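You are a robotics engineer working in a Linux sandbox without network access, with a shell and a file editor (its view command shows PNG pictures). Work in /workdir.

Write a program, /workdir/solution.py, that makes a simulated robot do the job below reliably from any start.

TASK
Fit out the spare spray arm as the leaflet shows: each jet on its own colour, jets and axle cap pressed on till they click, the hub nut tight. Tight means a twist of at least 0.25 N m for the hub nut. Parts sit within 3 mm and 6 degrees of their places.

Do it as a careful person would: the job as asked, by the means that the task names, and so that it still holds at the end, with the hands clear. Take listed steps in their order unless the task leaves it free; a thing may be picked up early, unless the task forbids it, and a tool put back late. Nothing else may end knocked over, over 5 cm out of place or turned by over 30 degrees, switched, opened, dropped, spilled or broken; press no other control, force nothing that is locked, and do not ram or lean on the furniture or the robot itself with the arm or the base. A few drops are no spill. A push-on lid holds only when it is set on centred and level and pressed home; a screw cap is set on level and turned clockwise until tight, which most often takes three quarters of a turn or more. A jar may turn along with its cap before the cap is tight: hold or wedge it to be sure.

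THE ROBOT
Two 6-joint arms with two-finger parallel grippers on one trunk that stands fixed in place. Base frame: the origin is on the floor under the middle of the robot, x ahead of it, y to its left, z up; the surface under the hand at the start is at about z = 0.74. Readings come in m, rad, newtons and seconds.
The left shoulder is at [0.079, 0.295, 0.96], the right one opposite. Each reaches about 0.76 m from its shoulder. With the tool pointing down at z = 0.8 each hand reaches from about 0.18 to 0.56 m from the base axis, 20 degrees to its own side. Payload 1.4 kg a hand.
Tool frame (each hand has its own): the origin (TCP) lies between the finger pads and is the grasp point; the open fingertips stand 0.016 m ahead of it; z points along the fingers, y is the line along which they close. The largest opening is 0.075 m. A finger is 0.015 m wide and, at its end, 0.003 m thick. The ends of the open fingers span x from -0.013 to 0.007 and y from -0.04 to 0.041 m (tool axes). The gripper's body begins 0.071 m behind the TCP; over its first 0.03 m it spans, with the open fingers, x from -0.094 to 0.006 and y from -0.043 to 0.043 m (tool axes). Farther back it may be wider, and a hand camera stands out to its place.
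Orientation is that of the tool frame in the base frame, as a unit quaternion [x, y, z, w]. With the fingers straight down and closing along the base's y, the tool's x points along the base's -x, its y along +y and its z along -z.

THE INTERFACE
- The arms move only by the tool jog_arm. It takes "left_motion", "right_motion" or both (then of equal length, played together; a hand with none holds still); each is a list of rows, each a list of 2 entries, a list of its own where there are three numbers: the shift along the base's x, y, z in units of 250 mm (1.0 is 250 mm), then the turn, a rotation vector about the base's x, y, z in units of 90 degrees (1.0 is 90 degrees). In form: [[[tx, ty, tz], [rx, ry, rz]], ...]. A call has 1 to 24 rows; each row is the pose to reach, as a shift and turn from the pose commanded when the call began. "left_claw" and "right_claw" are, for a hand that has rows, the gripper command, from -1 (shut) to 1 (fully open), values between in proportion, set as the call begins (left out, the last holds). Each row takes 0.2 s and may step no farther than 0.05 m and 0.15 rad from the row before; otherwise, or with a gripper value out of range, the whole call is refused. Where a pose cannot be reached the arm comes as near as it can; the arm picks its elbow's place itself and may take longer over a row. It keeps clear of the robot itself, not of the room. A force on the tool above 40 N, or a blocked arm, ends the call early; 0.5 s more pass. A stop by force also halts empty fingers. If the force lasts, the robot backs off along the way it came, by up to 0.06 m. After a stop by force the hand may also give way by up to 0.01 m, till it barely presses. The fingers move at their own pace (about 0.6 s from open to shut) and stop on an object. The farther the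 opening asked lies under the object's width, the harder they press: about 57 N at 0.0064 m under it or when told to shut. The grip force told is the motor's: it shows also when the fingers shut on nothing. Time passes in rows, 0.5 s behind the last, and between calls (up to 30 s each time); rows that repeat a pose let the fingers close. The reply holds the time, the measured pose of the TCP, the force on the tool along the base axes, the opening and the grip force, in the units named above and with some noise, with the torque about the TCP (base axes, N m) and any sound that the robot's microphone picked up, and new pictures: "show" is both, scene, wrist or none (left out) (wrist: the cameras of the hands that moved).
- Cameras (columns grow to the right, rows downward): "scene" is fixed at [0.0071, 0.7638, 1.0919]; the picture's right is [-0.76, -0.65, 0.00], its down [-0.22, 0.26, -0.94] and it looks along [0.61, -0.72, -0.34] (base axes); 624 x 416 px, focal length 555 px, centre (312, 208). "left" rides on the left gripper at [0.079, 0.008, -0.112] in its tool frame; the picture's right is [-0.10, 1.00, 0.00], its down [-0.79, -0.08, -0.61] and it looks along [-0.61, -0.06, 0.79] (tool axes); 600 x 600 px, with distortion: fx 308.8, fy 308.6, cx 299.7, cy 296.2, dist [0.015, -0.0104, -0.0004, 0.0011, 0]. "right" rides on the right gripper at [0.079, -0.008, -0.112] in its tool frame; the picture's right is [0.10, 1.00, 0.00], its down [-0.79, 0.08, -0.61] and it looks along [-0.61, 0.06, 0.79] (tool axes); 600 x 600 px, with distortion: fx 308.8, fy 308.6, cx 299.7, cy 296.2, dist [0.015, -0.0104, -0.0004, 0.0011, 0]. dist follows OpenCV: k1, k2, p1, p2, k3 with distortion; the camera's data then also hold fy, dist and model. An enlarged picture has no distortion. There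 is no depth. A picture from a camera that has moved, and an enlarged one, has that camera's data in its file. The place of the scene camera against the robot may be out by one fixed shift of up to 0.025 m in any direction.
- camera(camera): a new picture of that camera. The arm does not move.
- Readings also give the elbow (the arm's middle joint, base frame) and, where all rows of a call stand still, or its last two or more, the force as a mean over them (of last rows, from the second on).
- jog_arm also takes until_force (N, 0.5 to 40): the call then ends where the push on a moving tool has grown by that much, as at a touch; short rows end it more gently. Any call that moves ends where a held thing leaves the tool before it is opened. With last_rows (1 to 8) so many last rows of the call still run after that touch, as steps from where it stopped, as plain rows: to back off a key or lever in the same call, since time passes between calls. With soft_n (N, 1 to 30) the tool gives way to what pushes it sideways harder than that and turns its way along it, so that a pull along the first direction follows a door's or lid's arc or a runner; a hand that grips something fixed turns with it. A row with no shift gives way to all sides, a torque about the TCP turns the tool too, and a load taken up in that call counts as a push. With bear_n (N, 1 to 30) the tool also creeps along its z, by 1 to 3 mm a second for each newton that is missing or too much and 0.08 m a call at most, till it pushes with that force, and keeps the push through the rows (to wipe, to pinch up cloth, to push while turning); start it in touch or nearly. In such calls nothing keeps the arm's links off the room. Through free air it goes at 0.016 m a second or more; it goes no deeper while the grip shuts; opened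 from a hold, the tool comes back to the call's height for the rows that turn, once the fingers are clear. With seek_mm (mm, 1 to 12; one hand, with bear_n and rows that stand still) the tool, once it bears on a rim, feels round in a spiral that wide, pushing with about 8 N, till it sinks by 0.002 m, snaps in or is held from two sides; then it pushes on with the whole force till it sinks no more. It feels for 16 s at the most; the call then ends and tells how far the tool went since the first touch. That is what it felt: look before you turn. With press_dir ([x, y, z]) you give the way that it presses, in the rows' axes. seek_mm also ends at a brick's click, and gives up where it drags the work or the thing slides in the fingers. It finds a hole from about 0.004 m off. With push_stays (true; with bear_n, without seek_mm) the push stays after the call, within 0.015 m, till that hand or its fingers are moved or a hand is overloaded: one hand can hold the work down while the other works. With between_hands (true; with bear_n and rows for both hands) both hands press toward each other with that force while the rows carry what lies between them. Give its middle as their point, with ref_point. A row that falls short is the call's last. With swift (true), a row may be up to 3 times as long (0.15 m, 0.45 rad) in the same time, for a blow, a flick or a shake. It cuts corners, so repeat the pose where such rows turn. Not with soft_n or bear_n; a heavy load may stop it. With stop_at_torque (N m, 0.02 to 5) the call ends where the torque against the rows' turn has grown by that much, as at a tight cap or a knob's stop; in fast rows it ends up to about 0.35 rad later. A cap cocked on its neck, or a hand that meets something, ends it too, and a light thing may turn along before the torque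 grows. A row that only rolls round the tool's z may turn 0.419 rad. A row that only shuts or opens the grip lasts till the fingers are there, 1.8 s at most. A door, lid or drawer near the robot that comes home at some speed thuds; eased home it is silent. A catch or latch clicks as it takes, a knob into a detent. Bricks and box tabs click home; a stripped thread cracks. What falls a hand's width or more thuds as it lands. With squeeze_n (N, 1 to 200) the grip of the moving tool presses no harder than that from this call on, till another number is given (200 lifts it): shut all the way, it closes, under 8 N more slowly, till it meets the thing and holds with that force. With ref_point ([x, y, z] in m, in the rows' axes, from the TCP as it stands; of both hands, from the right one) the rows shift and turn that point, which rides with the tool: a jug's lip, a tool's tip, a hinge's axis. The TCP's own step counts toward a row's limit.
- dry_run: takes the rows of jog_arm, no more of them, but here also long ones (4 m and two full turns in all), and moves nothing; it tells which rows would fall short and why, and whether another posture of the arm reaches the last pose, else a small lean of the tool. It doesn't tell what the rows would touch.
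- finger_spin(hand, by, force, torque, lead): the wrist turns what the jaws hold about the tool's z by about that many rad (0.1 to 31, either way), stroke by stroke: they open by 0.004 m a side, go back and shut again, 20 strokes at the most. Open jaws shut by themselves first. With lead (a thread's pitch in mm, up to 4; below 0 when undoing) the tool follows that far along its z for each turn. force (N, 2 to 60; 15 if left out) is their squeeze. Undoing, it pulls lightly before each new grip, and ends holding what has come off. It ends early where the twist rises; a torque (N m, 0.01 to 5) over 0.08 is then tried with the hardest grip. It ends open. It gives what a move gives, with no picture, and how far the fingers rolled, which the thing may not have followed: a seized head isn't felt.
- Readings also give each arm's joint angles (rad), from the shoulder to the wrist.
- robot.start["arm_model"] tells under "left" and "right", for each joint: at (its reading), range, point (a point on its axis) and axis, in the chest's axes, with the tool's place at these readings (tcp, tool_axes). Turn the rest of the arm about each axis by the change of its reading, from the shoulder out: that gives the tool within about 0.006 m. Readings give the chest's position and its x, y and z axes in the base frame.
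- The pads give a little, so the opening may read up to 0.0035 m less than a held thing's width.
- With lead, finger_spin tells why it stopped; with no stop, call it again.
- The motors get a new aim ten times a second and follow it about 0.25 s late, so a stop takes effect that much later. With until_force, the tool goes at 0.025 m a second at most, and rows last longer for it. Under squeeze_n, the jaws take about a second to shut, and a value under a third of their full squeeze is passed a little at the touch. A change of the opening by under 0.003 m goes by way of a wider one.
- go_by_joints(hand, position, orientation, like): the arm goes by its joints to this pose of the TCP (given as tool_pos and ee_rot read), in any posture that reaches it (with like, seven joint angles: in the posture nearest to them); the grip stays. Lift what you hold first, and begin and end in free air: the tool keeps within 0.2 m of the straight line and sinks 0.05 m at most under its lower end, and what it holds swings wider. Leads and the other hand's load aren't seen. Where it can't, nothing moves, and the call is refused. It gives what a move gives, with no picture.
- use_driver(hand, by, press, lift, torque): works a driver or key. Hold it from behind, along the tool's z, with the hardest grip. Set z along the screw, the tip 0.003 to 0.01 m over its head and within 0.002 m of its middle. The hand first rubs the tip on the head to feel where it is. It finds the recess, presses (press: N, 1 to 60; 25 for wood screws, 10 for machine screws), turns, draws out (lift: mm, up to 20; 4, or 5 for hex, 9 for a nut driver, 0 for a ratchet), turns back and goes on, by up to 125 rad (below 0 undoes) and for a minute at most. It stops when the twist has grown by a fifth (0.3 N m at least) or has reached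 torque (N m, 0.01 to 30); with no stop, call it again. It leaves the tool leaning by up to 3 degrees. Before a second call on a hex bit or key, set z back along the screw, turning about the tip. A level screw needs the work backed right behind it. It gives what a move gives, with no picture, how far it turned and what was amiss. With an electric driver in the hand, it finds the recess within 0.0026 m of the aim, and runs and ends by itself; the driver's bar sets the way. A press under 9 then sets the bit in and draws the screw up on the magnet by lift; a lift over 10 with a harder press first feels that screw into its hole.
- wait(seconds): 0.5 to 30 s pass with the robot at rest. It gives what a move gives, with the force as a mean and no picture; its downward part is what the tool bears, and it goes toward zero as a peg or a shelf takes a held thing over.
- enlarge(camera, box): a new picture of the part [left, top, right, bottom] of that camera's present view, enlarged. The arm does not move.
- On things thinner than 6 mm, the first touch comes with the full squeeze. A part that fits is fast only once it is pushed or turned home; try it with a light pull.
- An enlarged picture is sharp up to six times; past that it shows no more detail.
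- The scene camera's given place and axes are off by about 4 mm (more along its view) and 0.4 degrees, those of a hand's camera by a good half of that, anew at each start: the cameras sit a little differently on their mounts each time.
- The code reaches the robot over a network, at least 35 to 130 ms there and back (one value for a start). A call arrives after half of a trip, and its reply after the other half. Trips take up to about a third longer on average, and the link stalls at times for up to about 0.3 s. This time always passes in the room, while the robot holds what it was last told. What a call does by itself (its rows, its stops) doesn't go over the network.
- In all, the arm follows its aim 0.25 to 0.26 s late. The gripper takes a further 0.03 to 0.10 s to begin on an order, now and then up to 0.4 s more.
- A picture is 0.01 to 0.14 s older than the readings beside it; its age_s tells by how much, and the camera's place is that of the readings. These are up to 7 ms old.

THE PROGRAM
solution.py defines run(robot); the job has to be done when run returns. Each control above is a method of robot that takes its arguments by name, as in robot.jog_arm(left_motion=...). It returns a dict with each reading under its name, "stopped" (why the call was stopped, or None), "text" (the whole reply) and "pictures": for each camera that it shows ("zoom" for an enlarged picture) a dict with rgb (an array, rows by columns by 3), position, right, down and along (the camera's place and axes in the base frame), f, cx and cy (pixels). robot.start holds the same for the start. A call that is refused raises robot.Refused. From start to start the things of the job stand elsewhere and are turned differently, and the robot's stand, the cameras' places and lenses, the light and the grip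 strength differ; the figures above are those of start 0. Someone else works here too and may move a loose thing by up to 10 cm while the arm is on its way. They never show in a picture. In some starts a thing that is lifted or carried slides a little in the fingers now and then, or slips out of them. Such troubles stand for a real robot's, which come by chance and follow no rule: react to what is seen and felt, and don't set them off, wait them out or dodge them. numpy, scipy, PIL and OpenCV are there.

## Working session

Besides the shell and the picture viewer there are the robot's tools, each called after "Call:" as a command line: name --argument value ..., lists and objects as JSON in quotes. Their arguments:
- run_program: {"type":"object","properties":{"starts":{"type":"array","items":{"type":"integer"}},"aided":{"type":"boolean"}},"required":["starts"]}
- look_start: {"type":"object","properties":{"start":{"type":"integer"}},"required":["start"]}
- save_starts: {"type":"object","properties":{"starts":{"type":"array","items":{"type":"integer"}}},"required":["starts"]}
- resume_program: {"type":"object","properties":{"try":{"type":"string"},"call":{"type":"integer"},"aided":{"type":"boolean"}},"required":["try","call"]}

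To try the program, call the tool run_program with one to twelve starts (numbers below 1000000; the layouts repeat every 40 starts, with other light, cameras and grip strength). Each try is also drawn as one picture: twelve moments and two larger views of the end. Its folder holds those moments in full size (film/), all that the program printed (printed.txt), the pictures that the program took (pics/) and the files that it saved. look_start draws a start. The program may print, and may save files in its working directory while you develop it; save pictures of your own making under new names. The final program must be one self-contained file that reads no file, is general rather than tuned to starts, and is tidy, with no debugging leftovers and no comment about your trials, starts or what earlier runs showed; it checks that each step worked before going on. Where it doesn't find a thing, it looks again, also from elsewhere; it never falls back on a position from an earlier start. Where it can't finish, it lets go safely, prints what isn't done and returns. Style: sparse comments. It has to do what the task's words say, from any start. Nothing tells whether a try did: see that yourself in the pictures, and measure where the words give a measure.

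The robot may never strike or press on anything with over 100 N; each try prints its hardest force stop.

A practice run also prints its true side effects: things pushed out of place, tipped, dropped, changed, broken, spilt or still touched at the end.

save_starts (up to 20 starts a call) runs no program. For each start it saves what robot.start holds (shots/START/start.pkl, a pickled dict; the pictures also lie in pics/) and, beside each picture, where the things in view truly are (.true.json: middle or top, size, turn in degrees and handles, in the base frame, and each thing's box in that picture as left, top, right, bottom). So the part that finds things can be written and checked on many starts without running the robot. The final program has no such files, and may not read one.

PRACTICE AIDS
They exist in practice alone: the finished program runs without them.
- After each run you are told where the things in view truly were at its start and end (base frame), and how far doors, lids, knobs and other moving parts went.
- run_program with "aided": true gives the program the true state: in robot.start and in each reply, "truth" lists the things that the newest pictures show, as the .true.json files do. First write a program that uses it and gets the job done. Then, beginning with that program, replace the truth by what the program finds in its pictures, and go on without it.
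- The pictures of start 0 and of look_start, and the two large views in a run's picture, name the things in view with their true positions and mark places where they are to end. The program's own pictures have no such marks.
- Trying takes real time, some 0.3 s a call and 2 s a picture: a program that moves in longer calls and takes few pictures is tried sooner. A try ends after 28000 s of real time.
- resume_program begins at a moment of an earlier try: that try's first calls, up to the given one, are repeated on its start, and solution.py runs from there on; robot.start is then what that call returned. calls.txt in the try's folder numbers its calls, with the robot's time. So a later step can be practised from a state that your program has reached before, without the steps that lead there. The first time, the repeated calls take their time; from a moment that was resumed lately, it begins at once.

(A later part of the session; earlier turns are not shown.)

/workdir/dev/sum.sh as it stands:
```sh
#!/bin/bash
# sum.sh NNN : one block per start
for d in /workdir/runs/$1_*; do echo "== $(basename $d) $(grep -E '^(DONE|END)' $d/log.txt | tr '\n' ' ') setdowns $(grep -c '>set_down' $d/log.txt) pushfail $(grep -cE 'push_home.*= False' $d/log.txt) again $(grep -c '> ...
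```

Call:
run_program --starts '[11,36,24,38,65,4,5,12,14,15,16,17]' --aided true

```text
start 11: the program ran to its end; ended at 823 s after 609 calls; force stops 0; side effects: none; picture: runs/024_start11/film.png
truly, at the start (base frame, m): spare spray arm middle [0.409, -0.127, 0.766], turned -90.0 degrees; hub seal middle [0.348, 0.172, 0.755], turned -90.0 degrees; bearing bush middle [0.303, 0.26, 0.75], turned -154.0 degrees; thrust washer middle [0.423, -0.424, 0.754], turned -90.0 degrees; spray disc middle [0.37, -0.503, 0.751], turned -8.0 degrees; red spray jet middle [0.452, 0.144, 0.752], turned -141.0 degrees; blue spray jet middle [0.217, 0.316, 0.748], turned 158.0 degrees; yellow spray jet middle [0.238, -0.316, 0.748], turned 171.0 degrees; blue spray jet middle [0.5, 0.338, 0.748], turned 175.0 degrees; yellow spray jet middle [0.429, 0.212, 0.752], turned -103.0 degrees; blue spray jet middle [0.547, -0.355, 0.748], turned 80.0 degrees; red spray jet middle [0.568, 0.202, 0.748], turned -49.0 degrees; hub nut middle [0.211, 0.155, 0.748], turned 116.0 degrees; axle cap middle [0.557, -0.578, 0.748], turned -84.0 degrees; grey narrow tray middle [0.383, 0.208, 0.747], turned -90.0 degrees; beige narrow tray middle [0.383, -0.462, 0.747], turned -90.0 degrees
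truly, at the end (base frame, m): spare spray arm middle [0.407, -0.129, 0.766], turned -92.0 degrees; hub seal middle [0.408, -0.129, 0.763], turned -126.0 degrees; bearing bush middle [0.407, -0.13, 0.772], turned -149.0 degrees; spray disc middle [0.403, -0.28, 0.77], turned 6.0 degrees; red spray jet middle [0.413, 0.065, 0.766], turned 127.0 degrees; blue spray jet middle [0.416, -0.058, 0.766], turned -160.0 degrees; yellow spray jet middle [0.4, -0.189, 0.766], turned -125.0 degrees; blue spray jet middle [0.415, 0.025, 0.766], turned 150.0 degrees; yellow spray jet middle [0.407, -0.014, 0.766], turned -114.0 degrees; blue spray jet middle [0.409, -0.227, 0.766], turned 90.0 degrees; red spray jet middle [0.401, -0.327, 0.766], turned -120.0 degrees; hub nut middle [0.407, -0.129, 0.786], turned 119.0 degrees; axle cap middle [0.403, -0.279, 0.786], turned -61.0 degrees; green glass cloth middle [0.37, 0.425, 0.764], its own corners [[0.415, 0.468, 0.743], [0.381, 0.364, 0.741], [0.427, 0.381, 0.773], [0.343, 0.536, 0.741]], 20% lying open; beige narrow tray middle [0.383, -0.462, 0.747], turned -90.0 degrees; red tea towel middle [0.402, -0.655, 0.76], its own corners [[0.285, -0.66, 0.741], [0.377, -0.694, 0.741], [0.531, -0.603, 0.741], [0.438, -0.685, 0.774]], 17% lying open
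done 13

start 36: the program ran to its end; ended at 812 s after 592 calls; force stops 0; side effects: none; picture: runs/024_start36/film.png
truly, at the start (base frame, m): spare spray arm middle [0.373, -0.092, 0.766], turned -90.0 degrees; hub seal middle [0.313, 0.207, 0.755], turned -90.0 degrees; bearing bush middle [0.479, 0.401, 0.746], turned 84.0 degrees; thrust washer middle [0.394, -0.41, 0.754], turned -88.0 degrees; spray disc middle [0.239, -0.284, 0.747], turned -160.0 degrees; red spray jet middle [0.207, 0.367, 0.748], turned -118.0 degrees; blue spray jet middle [0.56, 0.159, 0.748], turned 134.0 degrees; yellow spray jet middle [0.489, -0.285, 0.748], turned -44.0 degrees; blue spray jet middle [0.177, -0.006, 0.748], turned 119.0 degrees; yellow spray jet middle [0.523, 0.255, 0.748], turned -43.0 degrees; blue spray jet middle [0.494, -0.503, 0.752], turned 58.0 degrees; red spray jet middle [0.259, 0.127, 0.748], turned 132.0 degrees; hub nut middle [0.197, 0.084, 0.748], turned -42.0 degrees; axle cap middle [0.579, -0.496, 0.748], turned 8.0 degrees; grey narrow tray middle [0.348, 0.243, 0.747], turned -90.0 degrees; spray arm leaflet middle [0.652, -0.088, 0.873], turned -92.0 degrees
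truly, at the end (base frame, m): spare spray arm middle [0.369, -0.092, 0.766], turned -92.0 degrees; hub seal middle [0.369, -0.093, 0.763], turned -103.0 degrees; bearing bush middle [0.369, -0.092, 0.772], turned 37.0 degrees; spray disc middle [0.364, -0.242, 0.77], turned 176.0 degrees; red spray jet middle [0.363, -0.29, 0.766], turned -169.0 degrees; blue spray jet middle [0.377, -0.021, 0.766], turned 113.0 degrees; yellow spray jet middle [0.361, -0.152, 0.766], turned -32.0 degrees; blue spray jet middle [0.377, 0.062, 0.766], turned 90.0 degrees; yellow spray jet middle [0.369, 0.023, 0.766], turned -66.0 degrees; blue spray jet middle [0.371, -0.189, 0.766], turned 83.0 degrees; red spray jet middle [0.375, 0.103, 0.766], turned 171.0 degrees; hub nut middle [0.369, -0.092, 0.786], turned -52.0 degrees; axle cap middle [0.364, -0.242, 0.786], turned 39.0 degrees; green glass cloth middle [0.334, 0.46, 0.764], its own corners [[0.379, 0.504, 0.743], [0.345, 0.399, 0.741], [0.392, 0.416, 0.773], [0.308, 0.571, 0.741]], 20% lying open; red tea towel middle [0.367, -0.619, 0.76], its own corners [[0.25, -0.624, 0.741], [0.342, -0.659, 0.741], [0.496, -0.568, 0.741], [0.403, -0.649, 0.774]], 17% lying open; beige narrow tray middle [0.356, -0.449, 0.747], turned -88.0 degrees
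done 13

start 24: the program ran to its end; ended at 897 s after 670 calls; force stops 0; side effects: none; picture: runs/024_start24/film.png
truly, at the start (base frame, m): spare spray arm middle [0.512, -0.095, 0.766], turned -92.0 degrees; hub seal middle [0.454, 0.207, 0.755], turned -90.0 degrees; bearing bush middle [0.614, 0.298, 0.75], turned -148.0 degrees; thrust washer middle [0.529, -0.389, 0.754], turned -90.0 degrees; spray disc middle [0.373, -0.4, 0.751], turned -160.0 degrees; red spray jet middle [0.639, 0.102, 0.748], turned 53.0 degrees; blue spray jet middle [0.658, 0.144, 0.748], turned 152.0 degrees; yellow spray jet middle [0.628, -0.414, 0.752], turned -90.0 degrees; blue spray jet middle [0.624, 0.387, 0.748], turned -71.0 degrees; yellow spray jet middle [0.506, 0.248, 0.752], turned -5.0 degrees; blue spray jet middle [0.499, -0.443, 0.752], turned -127.0 degrees; red spray jet middle [0.358, 0.347, 0.748], turned 53.0 degrees; hub nut middle [0.322, 0.098, 0.748], turned -56.0 degrees; axle cap middle [0.708, -0.383, 0.748], turned -44.0 degrees; beige narrow tray middle [0.489, -0.427, 0.747], turned -90.0 degrees; green glass cloth middle [0.476, 0.46, 0.764], its own corners [[0.521, 0.504, 0.743], [0.487, 0.399, 0.741], [0.533, 0.416, 0.773], [0.449, 0.571, 0.741]], 20% lying open
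truly, at the end (base frame, m): spare spray arm middle [0.513, -0.101, 0.766], turned -97.0 degrees; hub seal middle [0.513, -0.101, 0.763], turned -127.0 degrees; bearing bush middle [0.513, -0.101, 0.772], turned 117.0 degrees; spray disc middle [0.495, -0.249, 0.77], turned 157.0 degrees; red spray jet middle [0.489, -0.297, 0.766], turned 0.0 degrees; blue spray jet middle [0.528, -0.03, 0.766], turned 133.0 degrees; yellow spray jet middle [0.5, -0.159, 0.766], turned -77.0 degrees; blue spray jet middle [0.535, 0.053, 0.766], turned -103.0 degrees; yellow spray jet middle [0.523, 0.014, 0.766], turned -25.0 degrees; blue spray jet middle [0.506, -0.197, 0.766], turned -111.0 degrees; red spray jet middle [0.537, 0.093, 0.766], turned -8.0 degrees; hub nut middle [0.513, -0.101, 0.786], turned -97.0 degrees; axle cap middle [0.495, -0.249, 0.786], turned -41.0 degrees; green glass cloth middle [0.476, 0.46, 0.764], its own corners [[0.521, 0.504, 0.743], [0.487, 0.399, 0.741], [0.533, 0.416, 0.773], [0.449, 0.571, 0.741]], 20% lying open; beige narrow tray middle [0.489, -0.427, 0.747], turned -90.0 degrees; red tea towel middle [0.509, -0.619, 0.76], its own corners [[0.392, -0.624, 0.741], [0.483, -0.659, 0.741], [0.637, -0.568, 0.741], [0.544, -0.649, 0.774]], 17% lying open
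done 13

start 38: the program ran to its end; ended at 718 s after 574 calls; force stops 0; side effects: none; picture: runs/024_start38/film.png
truly, at the start (base frame, m): spare spray arm middle [0.444, 0.049, 0.766], turned -90.0 degrees; hub seal middle [0.384, 0.349, 0.755], turned -90.0 degrees; bearing bush middle [0.26, 0.525, 0.746], turned -74.0 degrees; thrust washer middle [0.476, -0.268, 0.754], turned -84.0 degrees; spray disc middle [0.391, -0.308, 0.751], turned 147.0 degrees; red spray jet middle [0.243, 0.162, 0.748], turned -37.0 degrees; blue spray jet middle [0.494, 0.274, 0.748], turned -39.0 degrees; yellow spray jet middle [0.387, -0.386, 0.752], turned 67.0 degrees; blue spray jet middle [0.375, 0.512, 0.748], turned -162.0 degrees; yellow spray jet middle [0.313, 0.319, 0.752], turned 37.0 degrees; blue spray jet middle [0.317, -0.353, 0.752], turned -114.0 degrees; red spray jet middle [0.607, 0.259, 0.748], turned -141.0 degrees; hub nut middle [0.279, 0.234, 0.748], turned -106.0 degrees; axle cap middle [0.341, -0.269, 0.752], turned 13.0 degrees; red tea towel middle [0.438, -0.478, 0.76], its own corners [[0.321, -0.483, 0.741], [0.413, -0.518, 0.741], [0.566, -0.427, 0.741], [0.474, -0.508, 0.774]], 17% lying open; beige narrow tray middle [0.44, -0.31, 0.747], turned -84.0 degrees
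truly, at the end (base frame, m): spare spray arm middle [0.447, 0.05, 0.766], turned -91.0 degrees; bearing bush middle [0.447, 0.05, 0.772], turned -127.0 degrees; spray disc middle [0.443, -0.101, 0.77], turned 96.0 degrees; red spray jet middle [0.442, -0.148, 0.766], turned -85.0 degrees; blue spray jet middle [0.455, 0.121, 0.766], turned -74.0 degrees; yellow spray jet middle [0.44, -0.01, 0.766], turned -15.0 degrees; blue spray jet middle [0.454, 0.205, 0.766], turned 119.0 degrees; yellow spray jet middle [0.446, 0.165, 0.766], turned -64.0 degrees; blue spray jet middle [0.45, -0.047, 0.766], turned -88.0 degrees; red spray jet middle [0.452, 0.245, 0.766], turned -146.0 degrees; hub nut middle [0.447, 0.05, 0.786], turned -94.0 degrees; axle cap middle [0.443, -0.1, 0.786], turned 74.0 degrees; green glass cloth middle [0.405, 0.602, 0.764], its own corners [[0.45, 0.645, 0.742], [0.416, 0.541, 0.741], [0.461, 0.557, 0.77], [0.378, 0.713, 0.741]], 20% lying open; red tea towel middle [0.438, -0.478, 0.76], its own corners [[0.321, -0.483, 0.741], [0.413, -0.518, 0.741], [0.566, -0.427, 0.741], [0.474, -0.508, 0.774]], 17% lying open; grey narrow tray middle [0.419, 0.385, 0.747], turned -90.0 degrees; beige narrow tray middle [0.44, -0.31, 0.747], turned -84.0 degrees
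done 13

start 65: the program ran to its end; ended at 943 s after 727 calls; force stops 0; side effects: none; picture: runs/024_start65/film.png
truly, at the start (base frame, m): spare spray arm middle [0.515, -0.163, 0.766], turned -90.0 degrees; hub seal middle [0.454, 0.137, 0.755], turned -90.0 degrees; bearing bush middle [0.674, 0.072, 0.746], turned -174.0 degrees; thrust washer middle [0.529, -0.46, 0.754], turned -90.0 degrees; spray disc middle [0.42, -0.543, 0.751], turned -68.0 degrees; red spray jet middle [0.731, 0.227, 0.748], turned 167.0 degrees; blue spray jet middle [0.75, 0.117, 0.748], turned -3.0 degrees; yellow spray jet middle [0.621, -0.347, 0.748], turned 69.0 degrees; blue spray jet middle [0.581, 0.218, 0.752], turned -176.0 degrees; yellow spray jet middle [0.352, -0.044, 0.748], turned 83.0 degrees; blue spray jet middle [0.655, -0.401, 0.748], turned -176.0 degrees; red spray jet middle [0.328, 0.246, 0.748], turned 118.0 degrees; hub nut middle [0.332, 0.022, 0.748], turned -16.0 degrees; axle cap middle [0.337, -0.343, 0.748], turned -152.0 degrees; green glass cloth middle [0.476, 0.39, 0.764], its own corners [[0.521, 0.433, 0.743], [0.487, 0.328, 0.741], [0.533, 0.345, 0.773], [0.449, 0.5, 0.741]], 20% lying open; grey narrow tray middle [0.489, 0.173, 0.747], turned -90.0 degrees
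truly, at the end (base frame, m): spare spray arm middle [0.513, -0.164, 0.766], turned -93.0 degrees; hub seal middle [0.513, -0.165, 0.763], turned -137.0 degrees; bearing bush middle [0.514, -0.165, 0.772], turned 156.0 degrees; spray disc middle [0.506, -0.314, 0.77], turned -40.0 degrees; red spray jet middle [0.503, -0.362, 0.766], turned 121.0 degrees; blue spray jet middle [0.523, -0.093, 0.766], turned -7.0 degrees; yellow spray jet middle [0.504, -0.224, 0.766], turned 81.0 degrees; blue spray jet middle [0.524, -0.01, 0.766], turned 166.0 degrees; yellow spray jet middle [0.515, -0.049, 0.766], turned 68.0 degrees; blue spray jet middle [0.513, -0.262, 0.766], turned 176.0 degrees; red spray jet middle [0.523, 0.03, 0.766], turned 108.0 degrees; hub nut middle [0.513, -0.164, 0.786], turned -55.0 degrees; axle cap middle [0.506, -0.314, 0.786], turned -145.0 degrees; beige narrow tray middle [0.489, -0.498, 0.747], turned -90.0 degrees; red tea towel middle [0.509, -0.69, 0.76], its own corners [[0.392, -0.695, 0.741], [0.483, -0.73, 0.741], [0.637, -0.639, 0.741], [0.544, -0.72, 0.774]], 17% lying open
done 13

start 4: the program ran to its end; ended at 922 s after 712 calls; force stops 0; side effects: none; picture: runs/024_start4/film.png
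truly, at the start (base frame, m): spare spray arm middle [0.515, -0.092, 0.766], turned -90.0 degrees; hub seal middle [0.454, 0.207, 0.755], turned -90.0 degrees; bearing bush middle [0.425, 0.346, 0.746], turned -170.0 degrees; thrust washer middle [0.534, -0.38, 0.754], turned -89.0 degrees; spray disc middle [0.712, -0.453, 0.747], turned 44.0 degrees; red spray jet middle [0.608, 0.106, 0.748], turned 72.0 degrees; blue spray jet middle [0.594, 0.382, 0.748], turned 38.0 degrees; yellow spray jet middle [0.579, -0.459, 0.752], turned 139.0 degrees; blue spray jet middle [0.348, 0.021, 0.748], turned 109.0 degrees; yellow spray jet middle [0.485, 0.297, 0.752], turned -38.0 degrees; blue spray jet middle [0.575, -0.323, 0.748], turned 156.0 degrees; red spray jet middle [0.339, 0.39, 0.748], turned 169.0 degrees; hub nut middle [0.395, 0.093, 0.748], turned -110.0 degrees; axle cap middle [0.363, -0.429, 0.752], turned 39.0 degrees; grey narrow tray middle [0.489, 0.243, 0.747], turned -90.0 degrees; beige narrow tray middle [0.495, -0.419, 0.747], turned -89.0 degrees
truly, at the end (base frame, m): spare spray arm middle [0.514, -0.094, 0.766], turned -94.0 degrees; hub seal middle [0.514, -0.095, 0.763], turned -124.0 degrees; bearing bush middle [0.514, -0.095, 0.772], turned 64.0 degrees; spray disc middle [0.505, -0.245, 0.77], turned 14.0 degrees; red spray jet middle [0.501, -0.292, 0.766], turned 19.0 degrees; blue spray jet middle [0.513, -0.191, 0.766], turned -21.0 degrees; yellow spray jet middle [0.504, -0.154, 0.766], turned 172.0 degrees; blue spray jet middle [0.527, 0.06, 0.766], turned 122.0 degrees; yellow spray jet middle [0.517, 0.021, 0.766], turned -61.0 degrees; blue spray jet middle [0.525, -0.023, 0.766], turned 83.0 degrees; red spray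 jet middle [0.526, 0.1, 0.766], turned 156.0 degrees; hub nut middle [0.514, -0.094, 0.786], turned -141.0 degrees; axle cap middle [0.505, -0.244, 0.786], turned 55.0 degrees; green glass cloth middle [0.476, 0.46, 0.764], its own corners [[0.521, 0.504, 0.743], [0.487, 0.399, 0.741], [0.533, 0.416, 0.773], [0.449, 0.571, 0.741]], 20% lying open; red tea towel middle [0.509, -0.619, 0.76], its own corners [[0.392, -0.624, 0.741], [0.483, -0.659, 0.741], [0.637, -0.568, 0.741], [0.544, -0.649, 0.774]], 17% lying open; beige narrow tray middle [0.495, -0.419, 0.747], turned -89.0 degrees
done 13

start 5: the program ran to its end; ended at 818 s after 600 calls; force stops 0; side effects: none; picture: runs/024_start5/film.png
truly, at the start (base frame, m): spare spray arm middle [0.477, -0.053, 0.766], turned -91.0 degrees; hub seal middle [0.419, 0.243, 0.755], turned -90.0 degrees; bearing bush middle [0.535, 0.269, 0.75], turned 129.0 degrees; thrust washer middle [0.503, -0.397, 0.754], turned -83.0 degrees; spray disc middle [0.347, -0.424, 0.751], turned 126.0 degrees; red spray jet middle [0.641, 0.195, 0.748], turned 42.0 degrees; blue spray jet middle [0.394, 0.165, 0.748], turned -111.0 degrees; yellow spray jet middle [0.549, -0.444, 0.752], turned 43.0 degrees; blue spray jet middle [0.625, 0.387, 0.748], turned -173.0 degrees; yellow spray jet middle [0.351, 0.403, 0.748], turned -114.0 degrees; blue spray jet middle [0.415, -0.494, 0.752], turned 13.0 degrees; red spray jet middle [0.291, 0.406, 0.748], turned -27.0 degrees; hub nut middle [0.668, 0.233, 0.748], turned 43.0 degrees; axle cap middle [0.576, -0.239, 0.748], turned 2.0 degrees; green glass cloth middle [0.441, 0.496, 0.764], its own corners [[0.485, 0.539, 0.743], [0.451, 0.435, 0.741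], [0.498, 0.451, 0.773], [0.414, 0.606, 0.741]], 20% lying open; beige narrow tray middle [0.467, -0.439, 0.747], turned -83.0 degrees
truly, at the end (base frame, m): spare spray arm middle [0.475, -0.054, 0.766], turned -93.0 degrees; hub seal middle [0.475, -0.054, 0.763], turned -122.0 degrees; bearing bush middle [0.474, -0.053, 0.772], turned 100.0 degrees; spray disc middle [0.466, -0.204, 0.77], turned 73.0 degrees; red spray jet middle [0.463, -0.251, 0.766], turned -58.0 degrees; blue spray jet middle [0.487, 0.101, 0.766], turned -108.0 degrees; yellow spray jet middle [0.465, -0.113, 0.766], turned 72.0 degrees; blue spray jet middle [0.485, 0.018, 0.766], turned 151.0 degrees; yellow spray jet middle [0.477, 0.061, 0.766], turned -144.0 degrees; blue spray jet middle [0.474, -0.151, 0.766], turned 23.0 degrees; red spray jet middle [0.486, 0.141, 0.766], turned -41.0 degrees; hub nut middle [0.475, -0.054, 0.786], turned 7.0 degrees; axle cap middle [0.466, -0.203, 0.786], turned 9.0 degrees; green glass cloth middle [0.441, 0.496, 0.764], its own corners [[0.485, 0.539, 0.743], [0.451, 0.435, 0.741], [0.498, 0.451, 0.773], [0.414, 0.606, 0.741]], 20% lying open; red tea towel middle [0.473, -0.584, 0.76], its own corners [[0.356, -0.589, 0.741], [0.448, -0.624, 0.741], [0.602, -0.533, 0.741], [0.509, -0.614, 0.774]], 17% lying open; beige narrow tray middle [0.467, -0.439, 0.747], turned -83.0 degrees
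done 13

start 12: the program ran to its end; ended at 902 s after 691 calls; force stops 0; side effects: none; picture: runs/024_start12/film.png
truly, at the start (base frame, m): spare spray arm middle [0.515, -0.021, 0.766], turned -90.0 degrees; hub seal middle [0.454, 0.278, 0.755], turned -90.0 degrees; bearing bush middle [0.682, 0.235, 0.746], turned -167.0 degrees; thrust washer middle [0.529, -0.318, 0.754], turned -90.0 degrees; spray disc middle [0.473, -0.398, 0.751], turned 88.0 degrees; red spray jet middle [0.337, 0.097, 0.748], turned -132.0 degrees; blue spray jet middle [0.328, 0.415, 0.748], turned 10.0 degrees; yellow spray jet middle [0.656, -0.247, 0.748], turned -127.0 degrees; blue spray jet middle [0.364, 0.127, 0.748], turned -32.0 degrees; yellow spray jet middle [0.614, 0.421, 0.748], turned -174.0 degrees; blue spray jet middle [0.377, -0.455, 0.748], turned 44.0 degrees; red spray jet middle [0.64, 0.185, 0.748], turned 100.0 degrees; hub nut middle [0.315, 0.261, 0.748], turned 75.0 degrees; axle cap middle [0.575, -0.357, 0.752], turned -11.0 degrees; grey narrow tray middle [0.489, 0.314, 0.747], turned -90.0 degrees; beige narrow tray middle [0.489, -0.356, 0.747], turned -90.0 degrees
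truly, at the end (base frame, m): spare spray arm middle [0.515, -0.022, 0.766], turned -96.0 degrees; hub seal middle [0.515, -0.022, 0.763], turned -133.0 degrees; bearing bush middle [0.515, -0.022, 0.772], turned 168.0 degrees; spray disc middle [0.499, -0.17, 0.77], turned -155.0 degrees; red spray jet middle [0.536, 0.172, 0.767], turned -118.0 degrees; blue spray jet middle [0.529, 0.049, 0.766], turned -105.0 degrees; yellow spray jet middle [0.502, -0.081, 0.766], turned -126.0 degrees; blue spray jet middle [0.535, 0.132, 0.766], turned -28.0 degrees; yellow spray jet middle [0.523, 0.093, 0.766], turned 165.0 degrees; blue spray jet middle [0.509, -0.119, 0.766], turned 130.0 degrees; hub nut middle [0.515, -0.022, 0.786], turned -9.0 degrees; axle cap middle [0.498, -0.171, 0.786], turned 3.0 degrees; green glass cloth middle [0.476, 0.531, 0.764], its own corners [[0.521, 0.575, 0.743], [0.487, 0.47, 0.741], [0.533, 0.487, 0.773], [0.449, 0.642, 0.741]], 20% lying open; red tea towel middle [0.509, -0.549, 0.76], its own corners [[0.392, -0.554, 0.741], [0.483, -0.588, 0.741], [0.637, -0.497, 0.741], [0.544, -0.579, 0.774]], 17% lying open; beige narrow tray middle [0.489, -0.356, 0.747], turned -90.0 degrees; grey narrow tray middle [0.489, 0.314, 0.747], turned -90.0 degrees
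done 13

start 14: the program ran to its end; ended at 787 s after 575 calls; force stops 0; side effects: none; picture: runs/024_start14/film.png
truly, at the start (base frame, m): spare spray arm middle [0.444, -0.163, 0.766], turned -90.0 degrees; hub seal middle [0.384, 0.137, 0.755], turned -90.0 degrees; bearing bush middle [0.352, 0.3, 0.746], turned 36.0 degrees; thrust washer middle [0.459, -0.46, 0.754], turned -90.0 degrees; spray disc middle [0.351, -0.453, 0.751], turned -132.0 degrees; red spray jet middle [0.247, 0.158, 0.748], turned 110.0 degrees; blue spray jet middle [0.489, 0.158, 0.752], turned 116.0 degrees; yellow spray jet middle [0.261, -0.276, 0.748], turned 37.0 degrees; blue spray jet middle [0.546, 0.044, 0.748], turned -80.0 degrees; yellow spray jet middle [0.269, -0.055, 0.748], turned -166.0 degrees; blue spray jet middle [0.622, -0.579, 0.748], turned -2.0 degrees; red spray jet middle [0.593, 0.064, 0.748], turned 63.0 degrees; hub nut middle [0.419, 0.212, 0.752], turned 60.0 degrees; axle cap middle [0.304, -0.502, 0.752], turned -65.0 degrees; grey narrow tray middle [0.419, 0.173, 0.747], turned -90.0 degrees; beige narrow tray middle [0.419, -0.498, 0.747], turned -90.0 degrees
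truly, at the end (base frame, m): spare spray arm middle [0.446, -0.165, 0.766], turned -90.0 degrees; hub seal middle [0.446, -0.165, 0.763], turned -133.0 degrees; bearing bush middle [0.445, -0.165, 0.772], turned -36.0 degrees; spray disc middle [0.446, -0.316, 0.77], turned -134.0 degrees; red spray jet middle [0.445, 0.03, 0.766], turned -164.0 degrees; blue spray jet middle [0.451, -0.093, 0.766], turned 80.0 degrees; yellow spray jet middle [0.44, -0.225, 0.766], turned -7.0 degrees; blue spray jet middle [0.448, -0.01, 0.766], turned -81.0 degrees; yellow spray jet middle [0.441, -0.05, 0.766], turned -119.0 degrees; red spray jet middle [0.446, -0.363, 0.766], turned 13.0 degrees; hub nut middle [0.446, -0.165, 0.786], turned 46.0 degrees; axle cap middle [0.446, -0.315, 0.786], turned -38.0 degrees; beige narrow tray middle [0.419, -0.498, 0.747], turned -90.0 degrees; green glass cloth middle [0.405, 0.39, 0.764], its own corners [[0.45, 0.433, 0.743], [0.416, 0.328, 0.741], [0.462, 0.345, 0.773], [0.378, 0.5, 0.741]], 20% lying open; red tea towel middle [0.438, -0.69, 0.76], its own corners [[0.321, -0.695, 0.741], [0.413, -0.73, 0.741], [0.566, -0.639, 0.741], [0.474, -0.72, 0.774]], 17% lying open; grey narrow tray middle [0.419, 0.173, 0.747], turned -90.0 degrees
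done 13

start 15: the program ran to its end; ended at 841 s after 610 calls; force stops 0; side effects: none; picture: runs/024_start15/film.png
truly, at the start (base frame, m): spare spray arm middle [0.485, -0.056, 0.766], turned -93.0 degrees; hub seal middle [0.419, 0.243, 0.755], turned -90.0 degrees; bearing bush middle [0.323, 0.093, 0.746], turned -50.0 degrees; thrust washer middle [0.494, -0.354, 0.754], turned -90.0 degrees; spray disc middle [0.303, -0.254, 0.747], turned 58.0 degrees; red spray jet middle [0.515, 0.26, 0.752], turned -90.0 degrees; blue spray jet middle [0.65, 0.319, 0.748], turned 60.0 degrees; yellow spray jet middle [0.618, -0.489, 0.748], turned 52.0 degrees; blue spray jet middle [0.286, 0.163, 0.748], turned 37.0 degrees; yellow spray jet middle [0.281, 0.362, 0.748], turned -115.0 degrees; blue spray jet middle [0.435, -0.347, 0.752], turned 178.0 degrees; red spray jet middle [0.264, 0.289, 0.748], turned -144.0 degrees; hub nut middle [0.58, 0.292, 0.752], turned 151.0 degrees; axle cap middle [0.686, -0.316, 0.748], turned 133.0 degrees; grey narrow tray middle [0.454, 0.279, 0.747], turned -90.0 degrees; beige narrow tray middle [0.454, -0.392, 0.747], turned -90.0 degrees
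truly, at the end (base frame, m): spare spray arm middle [0.482, -0.058, 0.766], turned -95.0 degrees; hub seal middle [0.483, -0.058, 0.763], turned -123.0 degrees; bearing bush middle [0.482, -0.058, 0.772], turned -70.0 degrees; spray disc middle [0.469, -0.208, 0.77], turned -9.0 degrees; red spray jet middle [0.5, 0.136, 0.766], turned -93.0 degrees; blue spray jet middle [0.495, 0.013, 0.766], turned 33.0 degrees; yellow spray jet middle [0.471, -0.118, 0.766], turned 92.0 degrees; blue spray jet middle [0.499, 0.096, 0.766], turned 61.0 degrees; yellow spray jet middle [0.489, 0.057, 0.766], turned -86.0 degrees; blue spray jet middle [0.479, -0.155, 0.766], turned -175.0 degrees; red spray jet middle [0.465, -0.256, 0.766], turned 139.0 degrees; hub nut middle [0.482, -0.058, 0.786], turned 105.0 degrees; axle cap middle [0.469, -0.208, 0.786], turned 149.0 degrees; green glass cloth middle [0.441, 0.496, 0.764], its own corners [[0.485, 0.539, 0.743], [0.451, 0.435, 0.741], [0.498, 0.451, 0.773], [0.414, 0.606, 0.741]], 20% lying open; red tea towel middle [0.473, -0.584, 0.76], its own corners [[0.356, -0.589, 0.741], [0.448, -0.624, 0.741], [0.602, -0.533, 0.741], [0.509, -0.614, 0.774]], 17% lying open; beige narrow tray middle [0.454, -0.392, 0.747], turned -90.0 degrees
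done 13

start 16: the program ran to its end; ended at 748 s after 583 calls; force stops 0; side effects: none; picture: runs/024_start16/film.png
truly, at the start (base frame, m): spare spray arm middle [0.444, -0.021, 0.766], turned -90.0 degrees; hub seal middle [0.384, 0.278, 0.755], turned -90.0 degrees; bearing bush middle [0.245, 0.318, 0.746], turned -35.0 degrees; thrust washer middle [0.459, -0.318, 0.754], turned -90.0 degrees; spray disc middle [0.407, -0.356, 0.751], turned -43.0 degrees; red spray jet middle [0.622, 0.211, 0.748], turned 139.0 degrees; blue spray jet middle [0.258, 0.11, 0.748], turned 127.0 degrees; yellow spray jet middle [0.313, -0.256, 0.748], turned -68.0 degrees; blue spray jet middle [0.422, 0.33, 0.752], turned 101.0 degrees; yellow spray jet middle [0.489, 0.288, 0.752], turned -100.0 degrees; blue spray jet middle [0.571, -0.457, 0.748], turned -173.0 degrees; red spray jet middle [0.278, 0.153, 0.748], turned 127.0 degrees; hub nut middle [0.318, 0.201, 0.748], turned -88.0 degrees; axle cap middle [0.322, -0.31, 0.752], turned -97.0 degrees; grey narrow tray middle [0.419, 0.314, 0.747], turned -90.0 degrees; beige narrow tray middle [0.419, -0.356, 0.747], turned -90.0 degrees
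truly, at the end (base frame, m): spare spray arm middle [0.442, -0.016, 0.766], turned -92.0 degrees; hub seal middle [0.442, -0.017, 0.763], turned -113.0 degrees; bearing bush middle [0.442, -0.016, 0.772], turned 12.0 degrees; spray disc middle [0.436, -0.166, 0.77], turned -65.0 degrees; blue spray jet middle [0.451, 0.056, 0.766], turned 157.0 degrees; yellow spray jet middle [0.434, -0.076, 0.766], turned -120.0 degrees; blue spray jet middle [0.451, 0.139, 0.766], turned 82.0 degrees; yellow spray jet middle [0.443, 0.099, 0.766], turned -121.0 degrees; blue spray jet middle [0.443, -0.113, 0.766], turned -120.0 degrees; red spray jet middle [0.45, 0.179, 0.766], turned 161.0 degrees; hub nut middle [0.442, -0.016, 0.786], turned -81.0 degrees; axle cap middle [0.436, -0.166, 0.786], turned -87.0 degrees; red tea towel middle [0.438, -0.549, 0.76], its own corners [[0.321, -0.554, 0.741], [0.413, -0.588, 0.741], [0.566, -0.497, 0.741], [0.474, -0.579, 0.774]], 17% lying open; beige narrow tray middle [0.419, -0.356, 0.747], turned -90.0 degrees; grey narrow tray middle [0.419, 0.314, 0.747], turned -90.0 degrees
done 13

start 17: the program ran to its end; ended at 1149 s after 793 calls; force stops 0; side effects: none; picture: runs/024_start17/film.png
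truly, at the start (base frame, m): spare spray arm middle [0.515, -0.021, 0.766], turned -90.0 degrees; hub seal middle [0.454, 0.278, 0.755], turned -90.0 degrees; bearing bush middle [0.687, 0.239, 0.746], turned -79.0 degrees; thrust washer middle [0.528, -0.329, 0.754], turned -88.0 degrees; spray disc middle [0.396, -0.332, 0.751], turned 53.0 degrees; red spray jet middle [0.396, 0.331, 0.752], turned -107.0 degrees; blue spray jet middle [0.333, 0.433, 0.748], turned 44.0 degrees; yellow spray jet middle [0.459, -0.262, 0.748], turned 176.0 degrees; blue spray jet middle [0.628, 0.366, 0.752], turned 139.0 degrees; yellow spray jet middle [0.307, 0.207, 0.748], turned -9.0 degrees; blue spray jet middle [0.481, -0.419, 0.752], turned 28.0 degrees; red spray jet middle [0.318, 0.094, 0.748], turned -170.0 degrees; hub nut middle [0.421, 0.194, 0.748], turned 94.0 degrees; axle cap middle [0.702, -0.293, 0.748], turned -158.0 degrees; beige narrow tray middle [0.489, -0.369, 0.747], turned -88.0 degrees; red tea towel middle [0.509, -0.549, 0.76], its own corners [[0.392, -0.554, 0.741], [0.483, -0.588, 0.741], [0.637, -0.497, 0.741], [0.544, -0.579, 0.774]], 17% lying open
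truly, at the end (base frame, m): spare spray arm middle [0.5, -0.012, 0.766], turned -102.0 degrees; hub seal middle [0.501, -0.012, 0.763], turned -140.0 degrees; bearing bush middle [0.501, -0.012, 0.772], turned -116.0 degrees; spray disc middle [0.469, -0.159, 0.77], turned 111.0 degrees; blue spray jet middle [0.535, 0.139, 0.766], turned 4.0 degrees; yellow spray jet middle [0.482, -0.07, 0.766], turned 178.0 degrees; blue spray jet middle [0.521, 0.057, 0.766], turned 79.0 degrees; yellow spray jet middle [0.52, 0.101, 0.766], turned -6.0 degrees; blue spray jet middle [0.485, -0.108, 0.766], turned 26.0 degrees; red spray jet middle [0.541, 0.179, 0.766], turned -158.0 degrees; hub nut middle [0.5, -0.012, 0.786], turned 31.0 degrees; axle cap middle [0.469, -0.159, 0.786], turned -149.0 degrees; green glass cloth middle [0.476, 0.531, 0.764], its own corners [[0.521, 0.575, 0.743], [0.487, 0.47, 0.741], [0.533, 0.487, 0.773], [0.449, 0.642, 0.741]], 20% lying open; red tea towel middle [0.509, -0.549, 0.76], its own corners [[0.392, -0.554, 0.741], [0.483, -0.588, 0.741], [0.637, -0.497, 0.741], [0.544, -0.579, 0.774]], 17% lying open; beige narrow tray middle [0.489, -0.369, 0.747], turned -88.0 degrees; grey narrow tray middle [0.489, 0.314, 0.747], turned -90.0 degrees
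done 13
```

```bash
cd /workdir; dev/sum.sh 024 8 150; for s in 17 12; do echo start $s; grep -E "height_on|stroke|>tighten" runs/024_start$s/log.txt | sed -E 's/\[\([-0-9.,]*\) R\([-0-9.,]*\)\]//' | cut -c1-170 | tail -42 | head -38; done
```

```text
== 024_start11 DONE 13 END cpu 81 clock 823  setdowns 1 pushfail 0 again 0 noarm 3
== 024_start12 DONE 13 END cpu 68 clock 902  setdowns 1 pushfail 2 again 0 noarm 3
tighten seat[nut 0] : the nut is not to be seen on the hub t702
== 024_start14 DONE 13 END cpu 58 clock 787  setdowns 0 pushfail 0 again 0 noarm 2
== 024_start15 DONE 13 END cpu 67 clock 841  setdowns 1 pushfail 0 again 0 noarm 2
== 024_start16 DONE 13 END cpu 71 clock 748  setdowns 0 pushfail 0 again 0 noarm 2
== 024_start17 DONE 13 END cpu 82 clock 1149  setdowns 2 pushfail 1 again 0 noarm 6
measure_load L : the bush sits badly in the fingers t429
tighten seat[nut 0] : the nut is not to be seen on the hub t743
tighten seat[nut 0] : the nut is not to be seen on the hub t814
tighten seat[nut 0] : the nut is not to be seen on the hub t883
tighten seat[nut 0] : the nut is not to be seen on the hub t954
== 024_start24 DONE 13 END cpu 69 clock 897  setdowns 2 pushfail 1 again 0 noarm 2
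tighten seat[nut 0] : the nut is not to be seen on the hub t686
== 024_start36 DONE 13 END cpu 84 clock 812  setdowns 1 pushfail 0 again 0 noarm 2
== 024_start38 DONE 13 END cpu 65 clock 718  setdowns 0 pushfail 0 again 0 noarm 3
== 024_start4 DONE 13 END cpu 64 clock 922  setdowns 2 pushfail 6 again 0 noarm 1
== 024_start5 DONE 13 END cpu 64 clock 818  setdowns 1 pushfail 0 again 0 noarm 1
== 024_start65 DONE 13 END cpu 67 clock 943  setdowns 2 pushfail 6 again 0 noarm 2
start 17
  height_on R seat[nut 0]  = 0.045 h45.3 TRUE(0.0,0.0,46.1) tilt0 yaw-51 arm(516.0,-26.0)0
  stroke R (506.1,-25.2,785.2) (503.8,-23.2,786.8) 1.920 0.575 = 0.130 
  height_on R seat[nut 0]  = 0.044 h44.4 TRUE(0.0,0.0,45.1) tilt0 yaw-161 arm(517.0,-25.0)1
  stroke R (507.1,-25.4,784.5) (503.8,-23.2,786.8) 1.920 0.580 = 0.120 
  height_on R seat[nut 0]  = 0.044 h43.6 TRUE(0.0,0.0,44.1) tilt0 yaw89 arm(517.0,-25.0)1
  stroke R (506.8,-25.3,783.7) (503.8,-23.2,786.8) 1.920 0.575 = 0.140 
  height_on R seat[nut 0]  = 0.043 h42.7 TRUE(0.0,0.0,43.1) tilt0 yaw-21 arm(516.0,-25.0)1
  stroke R (506.4,-24.8,782.9) (503.8,-23.2,786.8) 1.920 0.580 = 0.150 
  height_on R seat[nut 0]  = 0.042 h41.6 TRUE(0.0,0.0,42.1) tilt0 yaw-130 arm(518.0,-25.0)1
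  stroke R (507.2,-25.1,781.6) (503.8,-23.2,786.8) 1.920 0.585 = 0.090 
  height_on R seat[nut 0]  = 0.041 h40.7 TRUE(0.0,0.0,41.1) tilt0 yaw120 arm(518.0,-25.0)1
  stroke R (506.9,-25.1,780.7) (503.8,-23.2,786.8) 1.920 0.580 = 0.080 
  height_on R seat[nut 0]  = 0.040 h40.0 TRUE(0.0,0.0,40.1) tilt0 yaw10 arm(519.0,-25.0)1
  stroke R (507.9,-24.7,780.2) (503.8,-23.2,786.8) 1.920 0.575 = 0.070 
  height_on R seat[nut 0]  = 0.039 h39.1 TRUE(0.0,0.0,39.1) tilt0 yaw-99 arm(519.0,-24.0)1
  stroke R (508.0,-24.1,778.6) (503.8,-23.2,786.8) 1.920 0.570 = 0.130 
  height_on R seat[nut 0]  = 0.038 h38.3 TRUE(0.0,0.0,38.1) tilt0 yaw151 arm(519.0,-24.0)1
  stroke R (509.1,-24.2,778.2) (503.8,-23.2,786.8) 1.920 0.575 = 0.590 
  height_on R seat[nut 0]  = None TRUE(0.0,0.0,37.1) tilt0 yaw46 arm(514.0,-21.0)-1
 height_on R seat[nut 0]  = 0.038 h37.6 TRUE(0.0,0.0,37.1) tilt0 yaw46 arm(513.0,-22.0)-1
 >tighten seat[nut 0] t751 c525
  plan_strokes R seat[nut 0]  = [0.436 1.434 -0.486] 
  stroke R (502.3,-18.8,777.6) (502.3,-18.8,777.6) 1.920 0.600 = 0.730 
  height_on R seat[nut 0]  = None TRUE(0.0,0.0,37.1) tilt0 yaw41 arm(510.0,-18.0)-5
 height_on R seat[nut 0]  = 0.038 h37.9 TRUE(0.0,0.0,37.1) tilt0 yaw41 arm(510.0,-18.0)-4
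 >tighten seat[nut 0] t822 c565
  plan_strokes R seat[nut 0]  = [0.436 1.444 -0.476] 
  stroke R (498.7,-16.6,778.0) (498.7,-16.6,778.0) 1.920 0.600 = 0.600 
  height_on R seat[nut 0]  = None TRUE(0.0,0.0,37.1) tilt0 yaw37 arm(508.0,-16.0)-7
 height_on R seat[nut 0]  = 0.038 h38.2 TRUE(0.0,0.0,37.1) tilt0 yaw37 arm(507.0,-17.0)-7
 >tighten seat[nut 0] t891 c603
  plan_strokes R seat[nut 0]  = [0.436 1.448 -0.472] 
  stroke R (496.3,-15.4,778.2) (496.3,-15.4,778.2) 1.920 0.600 = 0.760 
  height_on R seat[nut 0]  = None TRUE(0.0,0.0,37.1) tilt0 yaw32 arm(501.0,-13.0)-11
 height_on R seat[nut 0]  = 0.038 h37.7 TRUE(0.0,0.0,37.1) tilt0 yaw32 arm(500.0,-14.0)-11
 >tighten seat[nut 0] t962 c643
  plan_strokes R seat[nut 0]  = [0.349 1.460 -0.460] 
  stroke R (490.5,-11.4,778.6) (490.5,-11.4,778.6) 1.920 0.600 = 0.640 
start 12
 height_on L seat[red jet 195]  = 0.018 h18.0 TRUE(0.0,-0.0,18.0) tilt0 yaw-120 arm(515.0,-21.0)0
 height_on L seat[blue jet 155]  = 0.018 h18.1 TRUE(0.0,0.0,18.0) tilt0 yaw-22 arm(515.0,-21.0)0
 height_on L seat[yellow jet 115]  = 0.018 h18.2 TRUE(-0.0,0.0,18.0) tilt0 yaw171 arm(515.0,-21.0)0
 height_on L seat[blue jet 72]  = 0.018 h17.9 TRUE(0.0,0.0,18.0) tilt0 yaw-98 arm(515.0,-22.0)0
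 height_on R seat[yellow jet -60]  = 0.018 h18.0 TRUE(-0.0,-1.0,18.0) tilt0 yaw-119 arm(516.0,-21.0)0
 height_on R seat[blue jet -97]  = 0.018 h17.9 TRUE(1.0,0.0,18.0) tilt0 yaw136 arm(516.0,-22.0)0
 height_on R seat[red jet -197]  = 0.017 h17.5 TRUE(1.0,-0.5,18.0) tilt0 yaw49 arm(516.0,-22.0)0
 height_on L seat[seal 0]  = 0.021 h21.0 TRUE(0.0,-1.0,20.1) tilt0 yaw-126 arm(517.0,-22.0)0
 height_on L seat[bush 0]  = 0.026 h26.4 TRUE(1.0,0.0,26.0) tilt0 yaw176 arm(519.0,-24.0)0
 height_on L seat[nut 0]  = 0.047 h46.7 TRUE(0.0,0.0,46.1) tilt0 yaw10 arm(519.0,-24.0)0
 >tighten seat[nut 0] t491 c384
  plan_strokes R seat[nut 0]  = [0.436 1.430 -0.490] 
  stroke R (508.3,-17.9,786.6) (508.3,-17.9,786.6) 1.920 0.600 = 0.070 
  height_on R seat[nut 0]  = 0.045 h45.3 TRUE(0.0,0.0,46.1) tilt0 yaw-99 arm(522.0,-24.0)1
  stroke R (510.2,-19.3,784.7) (508.3,-17.9,786.6) 1.920 0.560 = 0.100 
  height_on R seat[nut 0]  = 0.044 h44.1 TRUE(0.0,0.0,45.1) tilt0 yaw152 arm(522.0,-24.0)1
  stroke R (510.5,-18.4,784.0) (508.3,-17.9,786.6) 1.920 0.550 = 0.070 
  height_on R seat[nut 0]  = 0.044 h43.6 TRUE(0.0,0.0,44.1) tilt0 yaw44 arm(522.0,-24.0)1
  stroke R (510.5,-18.2,783.7) (508.3,-17.9,786.6) 1.920 0.535 = 0.100 
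  height_on R seat[nut 0]  = 0.043 h42.9 TRUE(0.0,0.0,43.1) tilt0 yaw-65 arm(521.0,-24.0)1
  stroke R (510.0,-18.1,782.7) (508.3,-17.9,786.6) 1.920 0.550 = 0.090 
  height_on R seat[nut 0]  = 0.042 h41.9 TRUE(0.0,0.0,42.1) tilt0 yaw-174 arm(522.0,-24.0)1
  stroke R (510.8,-18.2,781.9) (508.3,-17.9,786.6) 1.920 0.545 = 0.140 
  height_on R seat[nut 0]  = 0.041 h40.8 TRUE(0.0,0.0,41.1) tilt0 yaw77 arm(522.0,-24.0)1
  stroke R (510.6,-18.2,780.7) (508.3,-17.9,786.6) 1.920 0.550 = 0.010 
  height_on R seat[nut 0]  = 0.040 h40.2 TRUE(0.0,0.0,40.1) tilt0 yaw-32 arm(522.0,-25.0)1
  stroke R (510.3,-18.3,780.0) (508.3,-17.9,786.6) 1.920 0.545 = 0.030 
  height_on R seat[nut 0]  = 0.039 h39.4 TRUE(0.0,0.0,39.1) tilt0 yaw-141 arm(523.0,-25.0)1
  stroke R (511.1,-18.1,779.5) (508.3,-17.9,786.6) 1.920 0.540 = 0.050 
  height_on R seat[nut 0]  = 0.038 h38.5 TRUE(0.0,0.0,38.1) tilt0 yaw110 arm(523.0,-25.0)1
  stroke R (510.7,-17.7,778.2) (508.3,-17.9,786.6) 1.920 0.530 = 0.360 
  height_on R seat[nut 0]  = 0.038 h37.8 TRUE(0.0,0.0,37.1) tilt0 yaw2 arm(519.0,-24.0)0
  stroke R (507.7,-17.8,777.5) (508.3,-17.9,786.6) 1.920 0.540 = 0.600 
  height_on R seat[nut 0]  = None TRUE(0.0,0.0,37.1) tilt0 yaw-6 arm(515.0,-23.0)-4
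 height_on R seat[nut 0]  = 0.038 h37.8 TRUE(0.0,0.0,37.1) tilt0 yaw-6 arm(514.0,-23.0)-4
 >tighten seat[nut 0] t709 c516
  plan_strokes R seat[nut 0]  = [0.436 1.441 -0.479] 
  stroke R (502.5,-15.5,777.7) (502.5,-15.5,777.7) 1.920 0.600 = 0.620 
```

```bash
cd /workdir; grep -B14 -A1 -m1 "SETBACK in tighten" runs/024_start17/log.txt | cut -c1-220; for s in 17 12 24; do grep -E "part_on_post.*nut.*= None" runs/024_start$s/log.txt | cut -c1-60; done; grep -E "held_part.*= None" runs/024_start17/log.txt;  for s in 4 65 12 17 24; do echo $s; grep -E -B2 "push_home.*= False" runs/024_start$s/log.txt | grep push_home | cut -c1-150; done
```

```text
	 r 718.3 n3 (500.7,-18.7,797.8) (-22.9,24.3) lag(-2.2,2.2,3.0) (0.2,0.5,2.4) F(-7.8,-6.2,4.1) M(0.43,-0.30,0.45) gap(40.8)   
	 r 719.5 n3 (499.7,-18.7,797.8) (-24.1,24.2) lag(-3.2,2.2,3.1) (0.2,0.6,2.9) F(-8.2,-6.7,4.1) M(0.54,-0.30,0.59) gap(40.8)   
  stroke R (509.1,-24.2,778.2) (503.8,-23.2,786.8) 1.920 0.575 = 0.590 
	 r 720.4 n1 (496.2,-19.9,794.8) (-23.9,23.9) lag(-3.5,-1.1,-3.3) (-0.4,0.5,0.2) F(8.5,6.2,-1.3) M(0.02,0.08,0.00) gap(55.8)   
	 r 724.7 n18 (507.4,-28.4,805.0) (81.9,24.7) lag(-1.1,-0.5,0.2) (-0.4,-0.6,0.1) F(-11.3,-4.7,0.8) M(-0.02,-0.06,-0.04) gap(55.8)   
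  sight_arm v103 = None 
   part_on_post v104 nut (508.6,-24.2,778.0) 0.015 = None 
  height_on R seat[nut 0] [(508.6,-24.2,740.0) R(0.0,0.0,0.9)] = None TRUE(0.0,0.0,37.1) tilt0 yaw46 arm(514.0,-21.0)-1
	 r 726.6 n1 (504.7,-29.8,802.0) (82.1,24.3) lag(-2.6,-1.3,-3.2) (-0.3,0.4,0.2) F(4.9,2.3,-1.3) M(-0.02,0.02,0.02) gap(67.8)   
	 r 728.1 n4 (505.4,-28.6,830.6) (82.1,24.6) lag(-2.4,-0.6,-4.2) (-0.1,0.1,0.3) F(1.2,-0.3,-3.3) M(0.04,-0.01,0.02) gap(67.8)   
	 r 735.6 n31 (278.6,-519.2,957.8) (-44.3,-0.0) lag(-0.6,-0.0,-2.2) (0.0,0.1,0.7) F(1.9,-2.2,-0.8) M(-0.01,-0.03,0.07) gap(67.8)   
	 l 737.0 n1 (503.5,172.6,777.7) (-16.2,10.3) lag(0.2,2.5,1.0) (0.4,-0.3,0.2) F(7.1,-2.0,-2.1) M(0.04,0.04,-0.04) gap(26.7)   
	 l 738.4 n4 (504.6,172.5,807.2) (-16.2,10.4) lag(1.4,2.4,0.5) (0.4,-0.4,0.2) F(5.0,-2.1,-1.8) M(0.03,-0.08,0.02) gap(26.7)   
	 l 743.2 n20 (281.1,520.0,961.7) (44.9,0.3) lag(2.0,0.8,1.7) (0.5,0.0,-0.1) F(2.8,3.2,1.6) M(0.02,0.00,-0.02) gap(26.7)   
SETBACK in tighten seat[nut 0] : the nut is not to be seen on the hub t743
 >free_hands  t743 c521
   part_on_post v104 nut (508.6,-24.2,778.0) 0.015 = None 
   part_on_post v110 nut (503.6,-20.0,778.0) 0.015 = None 
   part_on_post v116 nut (499.7,-16.9,778.0) 0.015 = None 
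   part_on_post v122 nut (497.4,-15.6,778.0) 0.015 = None 
   part_on_post v105 nut (507.9,-17.9,778.0) 0.015 = None 
   part_on_post v101 nut (523.6,-100.3,778.0) 0.015 = None 
  held_part v70 bush (502.6,-26.0,803.9) (3.8,-4.9,1000.0) = None 
4
 push_home R seat[red jet -197] (507.7,-289.4,739.6) = False TRUE(-4.0,0.5,28.0) tilt0 yaw23 arm(516.0,-93.0)0
 push_home L seat[seal 0] (507.0,-94.0,739.8) = False TRUE(3.0,-4.0,59.1) tilt1 yaw-120 arm(516.0,-92.0)0
 push_home R seat[cap -150] (499.4,-240.9,739.6) = False TRUE(-2.3,-3.5,49.5) tilt1 yaw55 arm(514.0,-94.0)-4
 push_home R seat[cap -150] (499.9,-240.7,740.3) = False TRUE(-1.4,-2.5,49.5) tilt0 yaw55 arm(514.0,-94.0)-4
 push_home R seat[cap -150] (501.2,-239.6,740.4) = False TRUE(-1.4,-1.5,50.5) tilt0 yaw55 arm(514.0,-94.0)-4
 push_home R seat[cap -150] (498.7,-239.9,740.0) = False TRUE(-2.4,-1.5,49.5) tilt0 yaw55 arm(514.0,-94.0)-4
65
 push_home R seat[seal 0] (512.6,-162.4,740.5) = False TRUE(0.0,0.0,58.1) tilt1 yaw-133 arm(516.0,-164.0)0
 push_home R seat[seal 0] (512.6,-162.7,740.8) = False TRUE(0.0,0.0,60.1) tilt0 yaw-133 arm(516.0,-164.0)0
 push_home R seat[seal 0] (513.9,-162.4,740.4) = False TRUE(-1.0,0.0,57.1) tilt0 yaw-133 arm(517.0,-164.0)0
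 push_home R seat[washer -150] (503.6,-313.3,739.9) = False TRUE(-1.1,-1.3,47.8) tilt0 yaw-83 arm(514.0,-164.0)-3
 push_home R seat[washer -150] (503.5,-312.1,739.9) = False TRUE(-1.1,-0.3,48.8) tilt1 yaw-83 arm(514.0,-164.0)-3
 push_home R seat[washer -150] (504.7,-311.9,740.0) = False TRUE(-1.1,-0.3,47.8) tilt0 yaw-82 arm(514.0,-164.0)-3
12
 push_home R seat[washer -150] (485.4,-163.3,740.6) = False TRUE(3.4,-0.7,50.8) tilt1 yaw-83 arm(514.0,-20.0)-7
 push_home R seat[washer -150] (485.8,-163.7,740.5) = False TRUE(2.3,0.2,49.8) tilt1 yaw-83 arm(514.0,-21.0)-7
17
 push_home R seat[washer -150] (453.7,-159.3,739.6) = False TRUE(0.2,-1.9,47.8) tilt1 yaw-81 arm(499.0,-12.0)-13
24
 push_home R seat[washer -150] (498.6,-247.0,740.1) = False TRUE(0.3,-0.1,49.8) tilt0 yaw-73 arm(512.0,-100.0)-7
```

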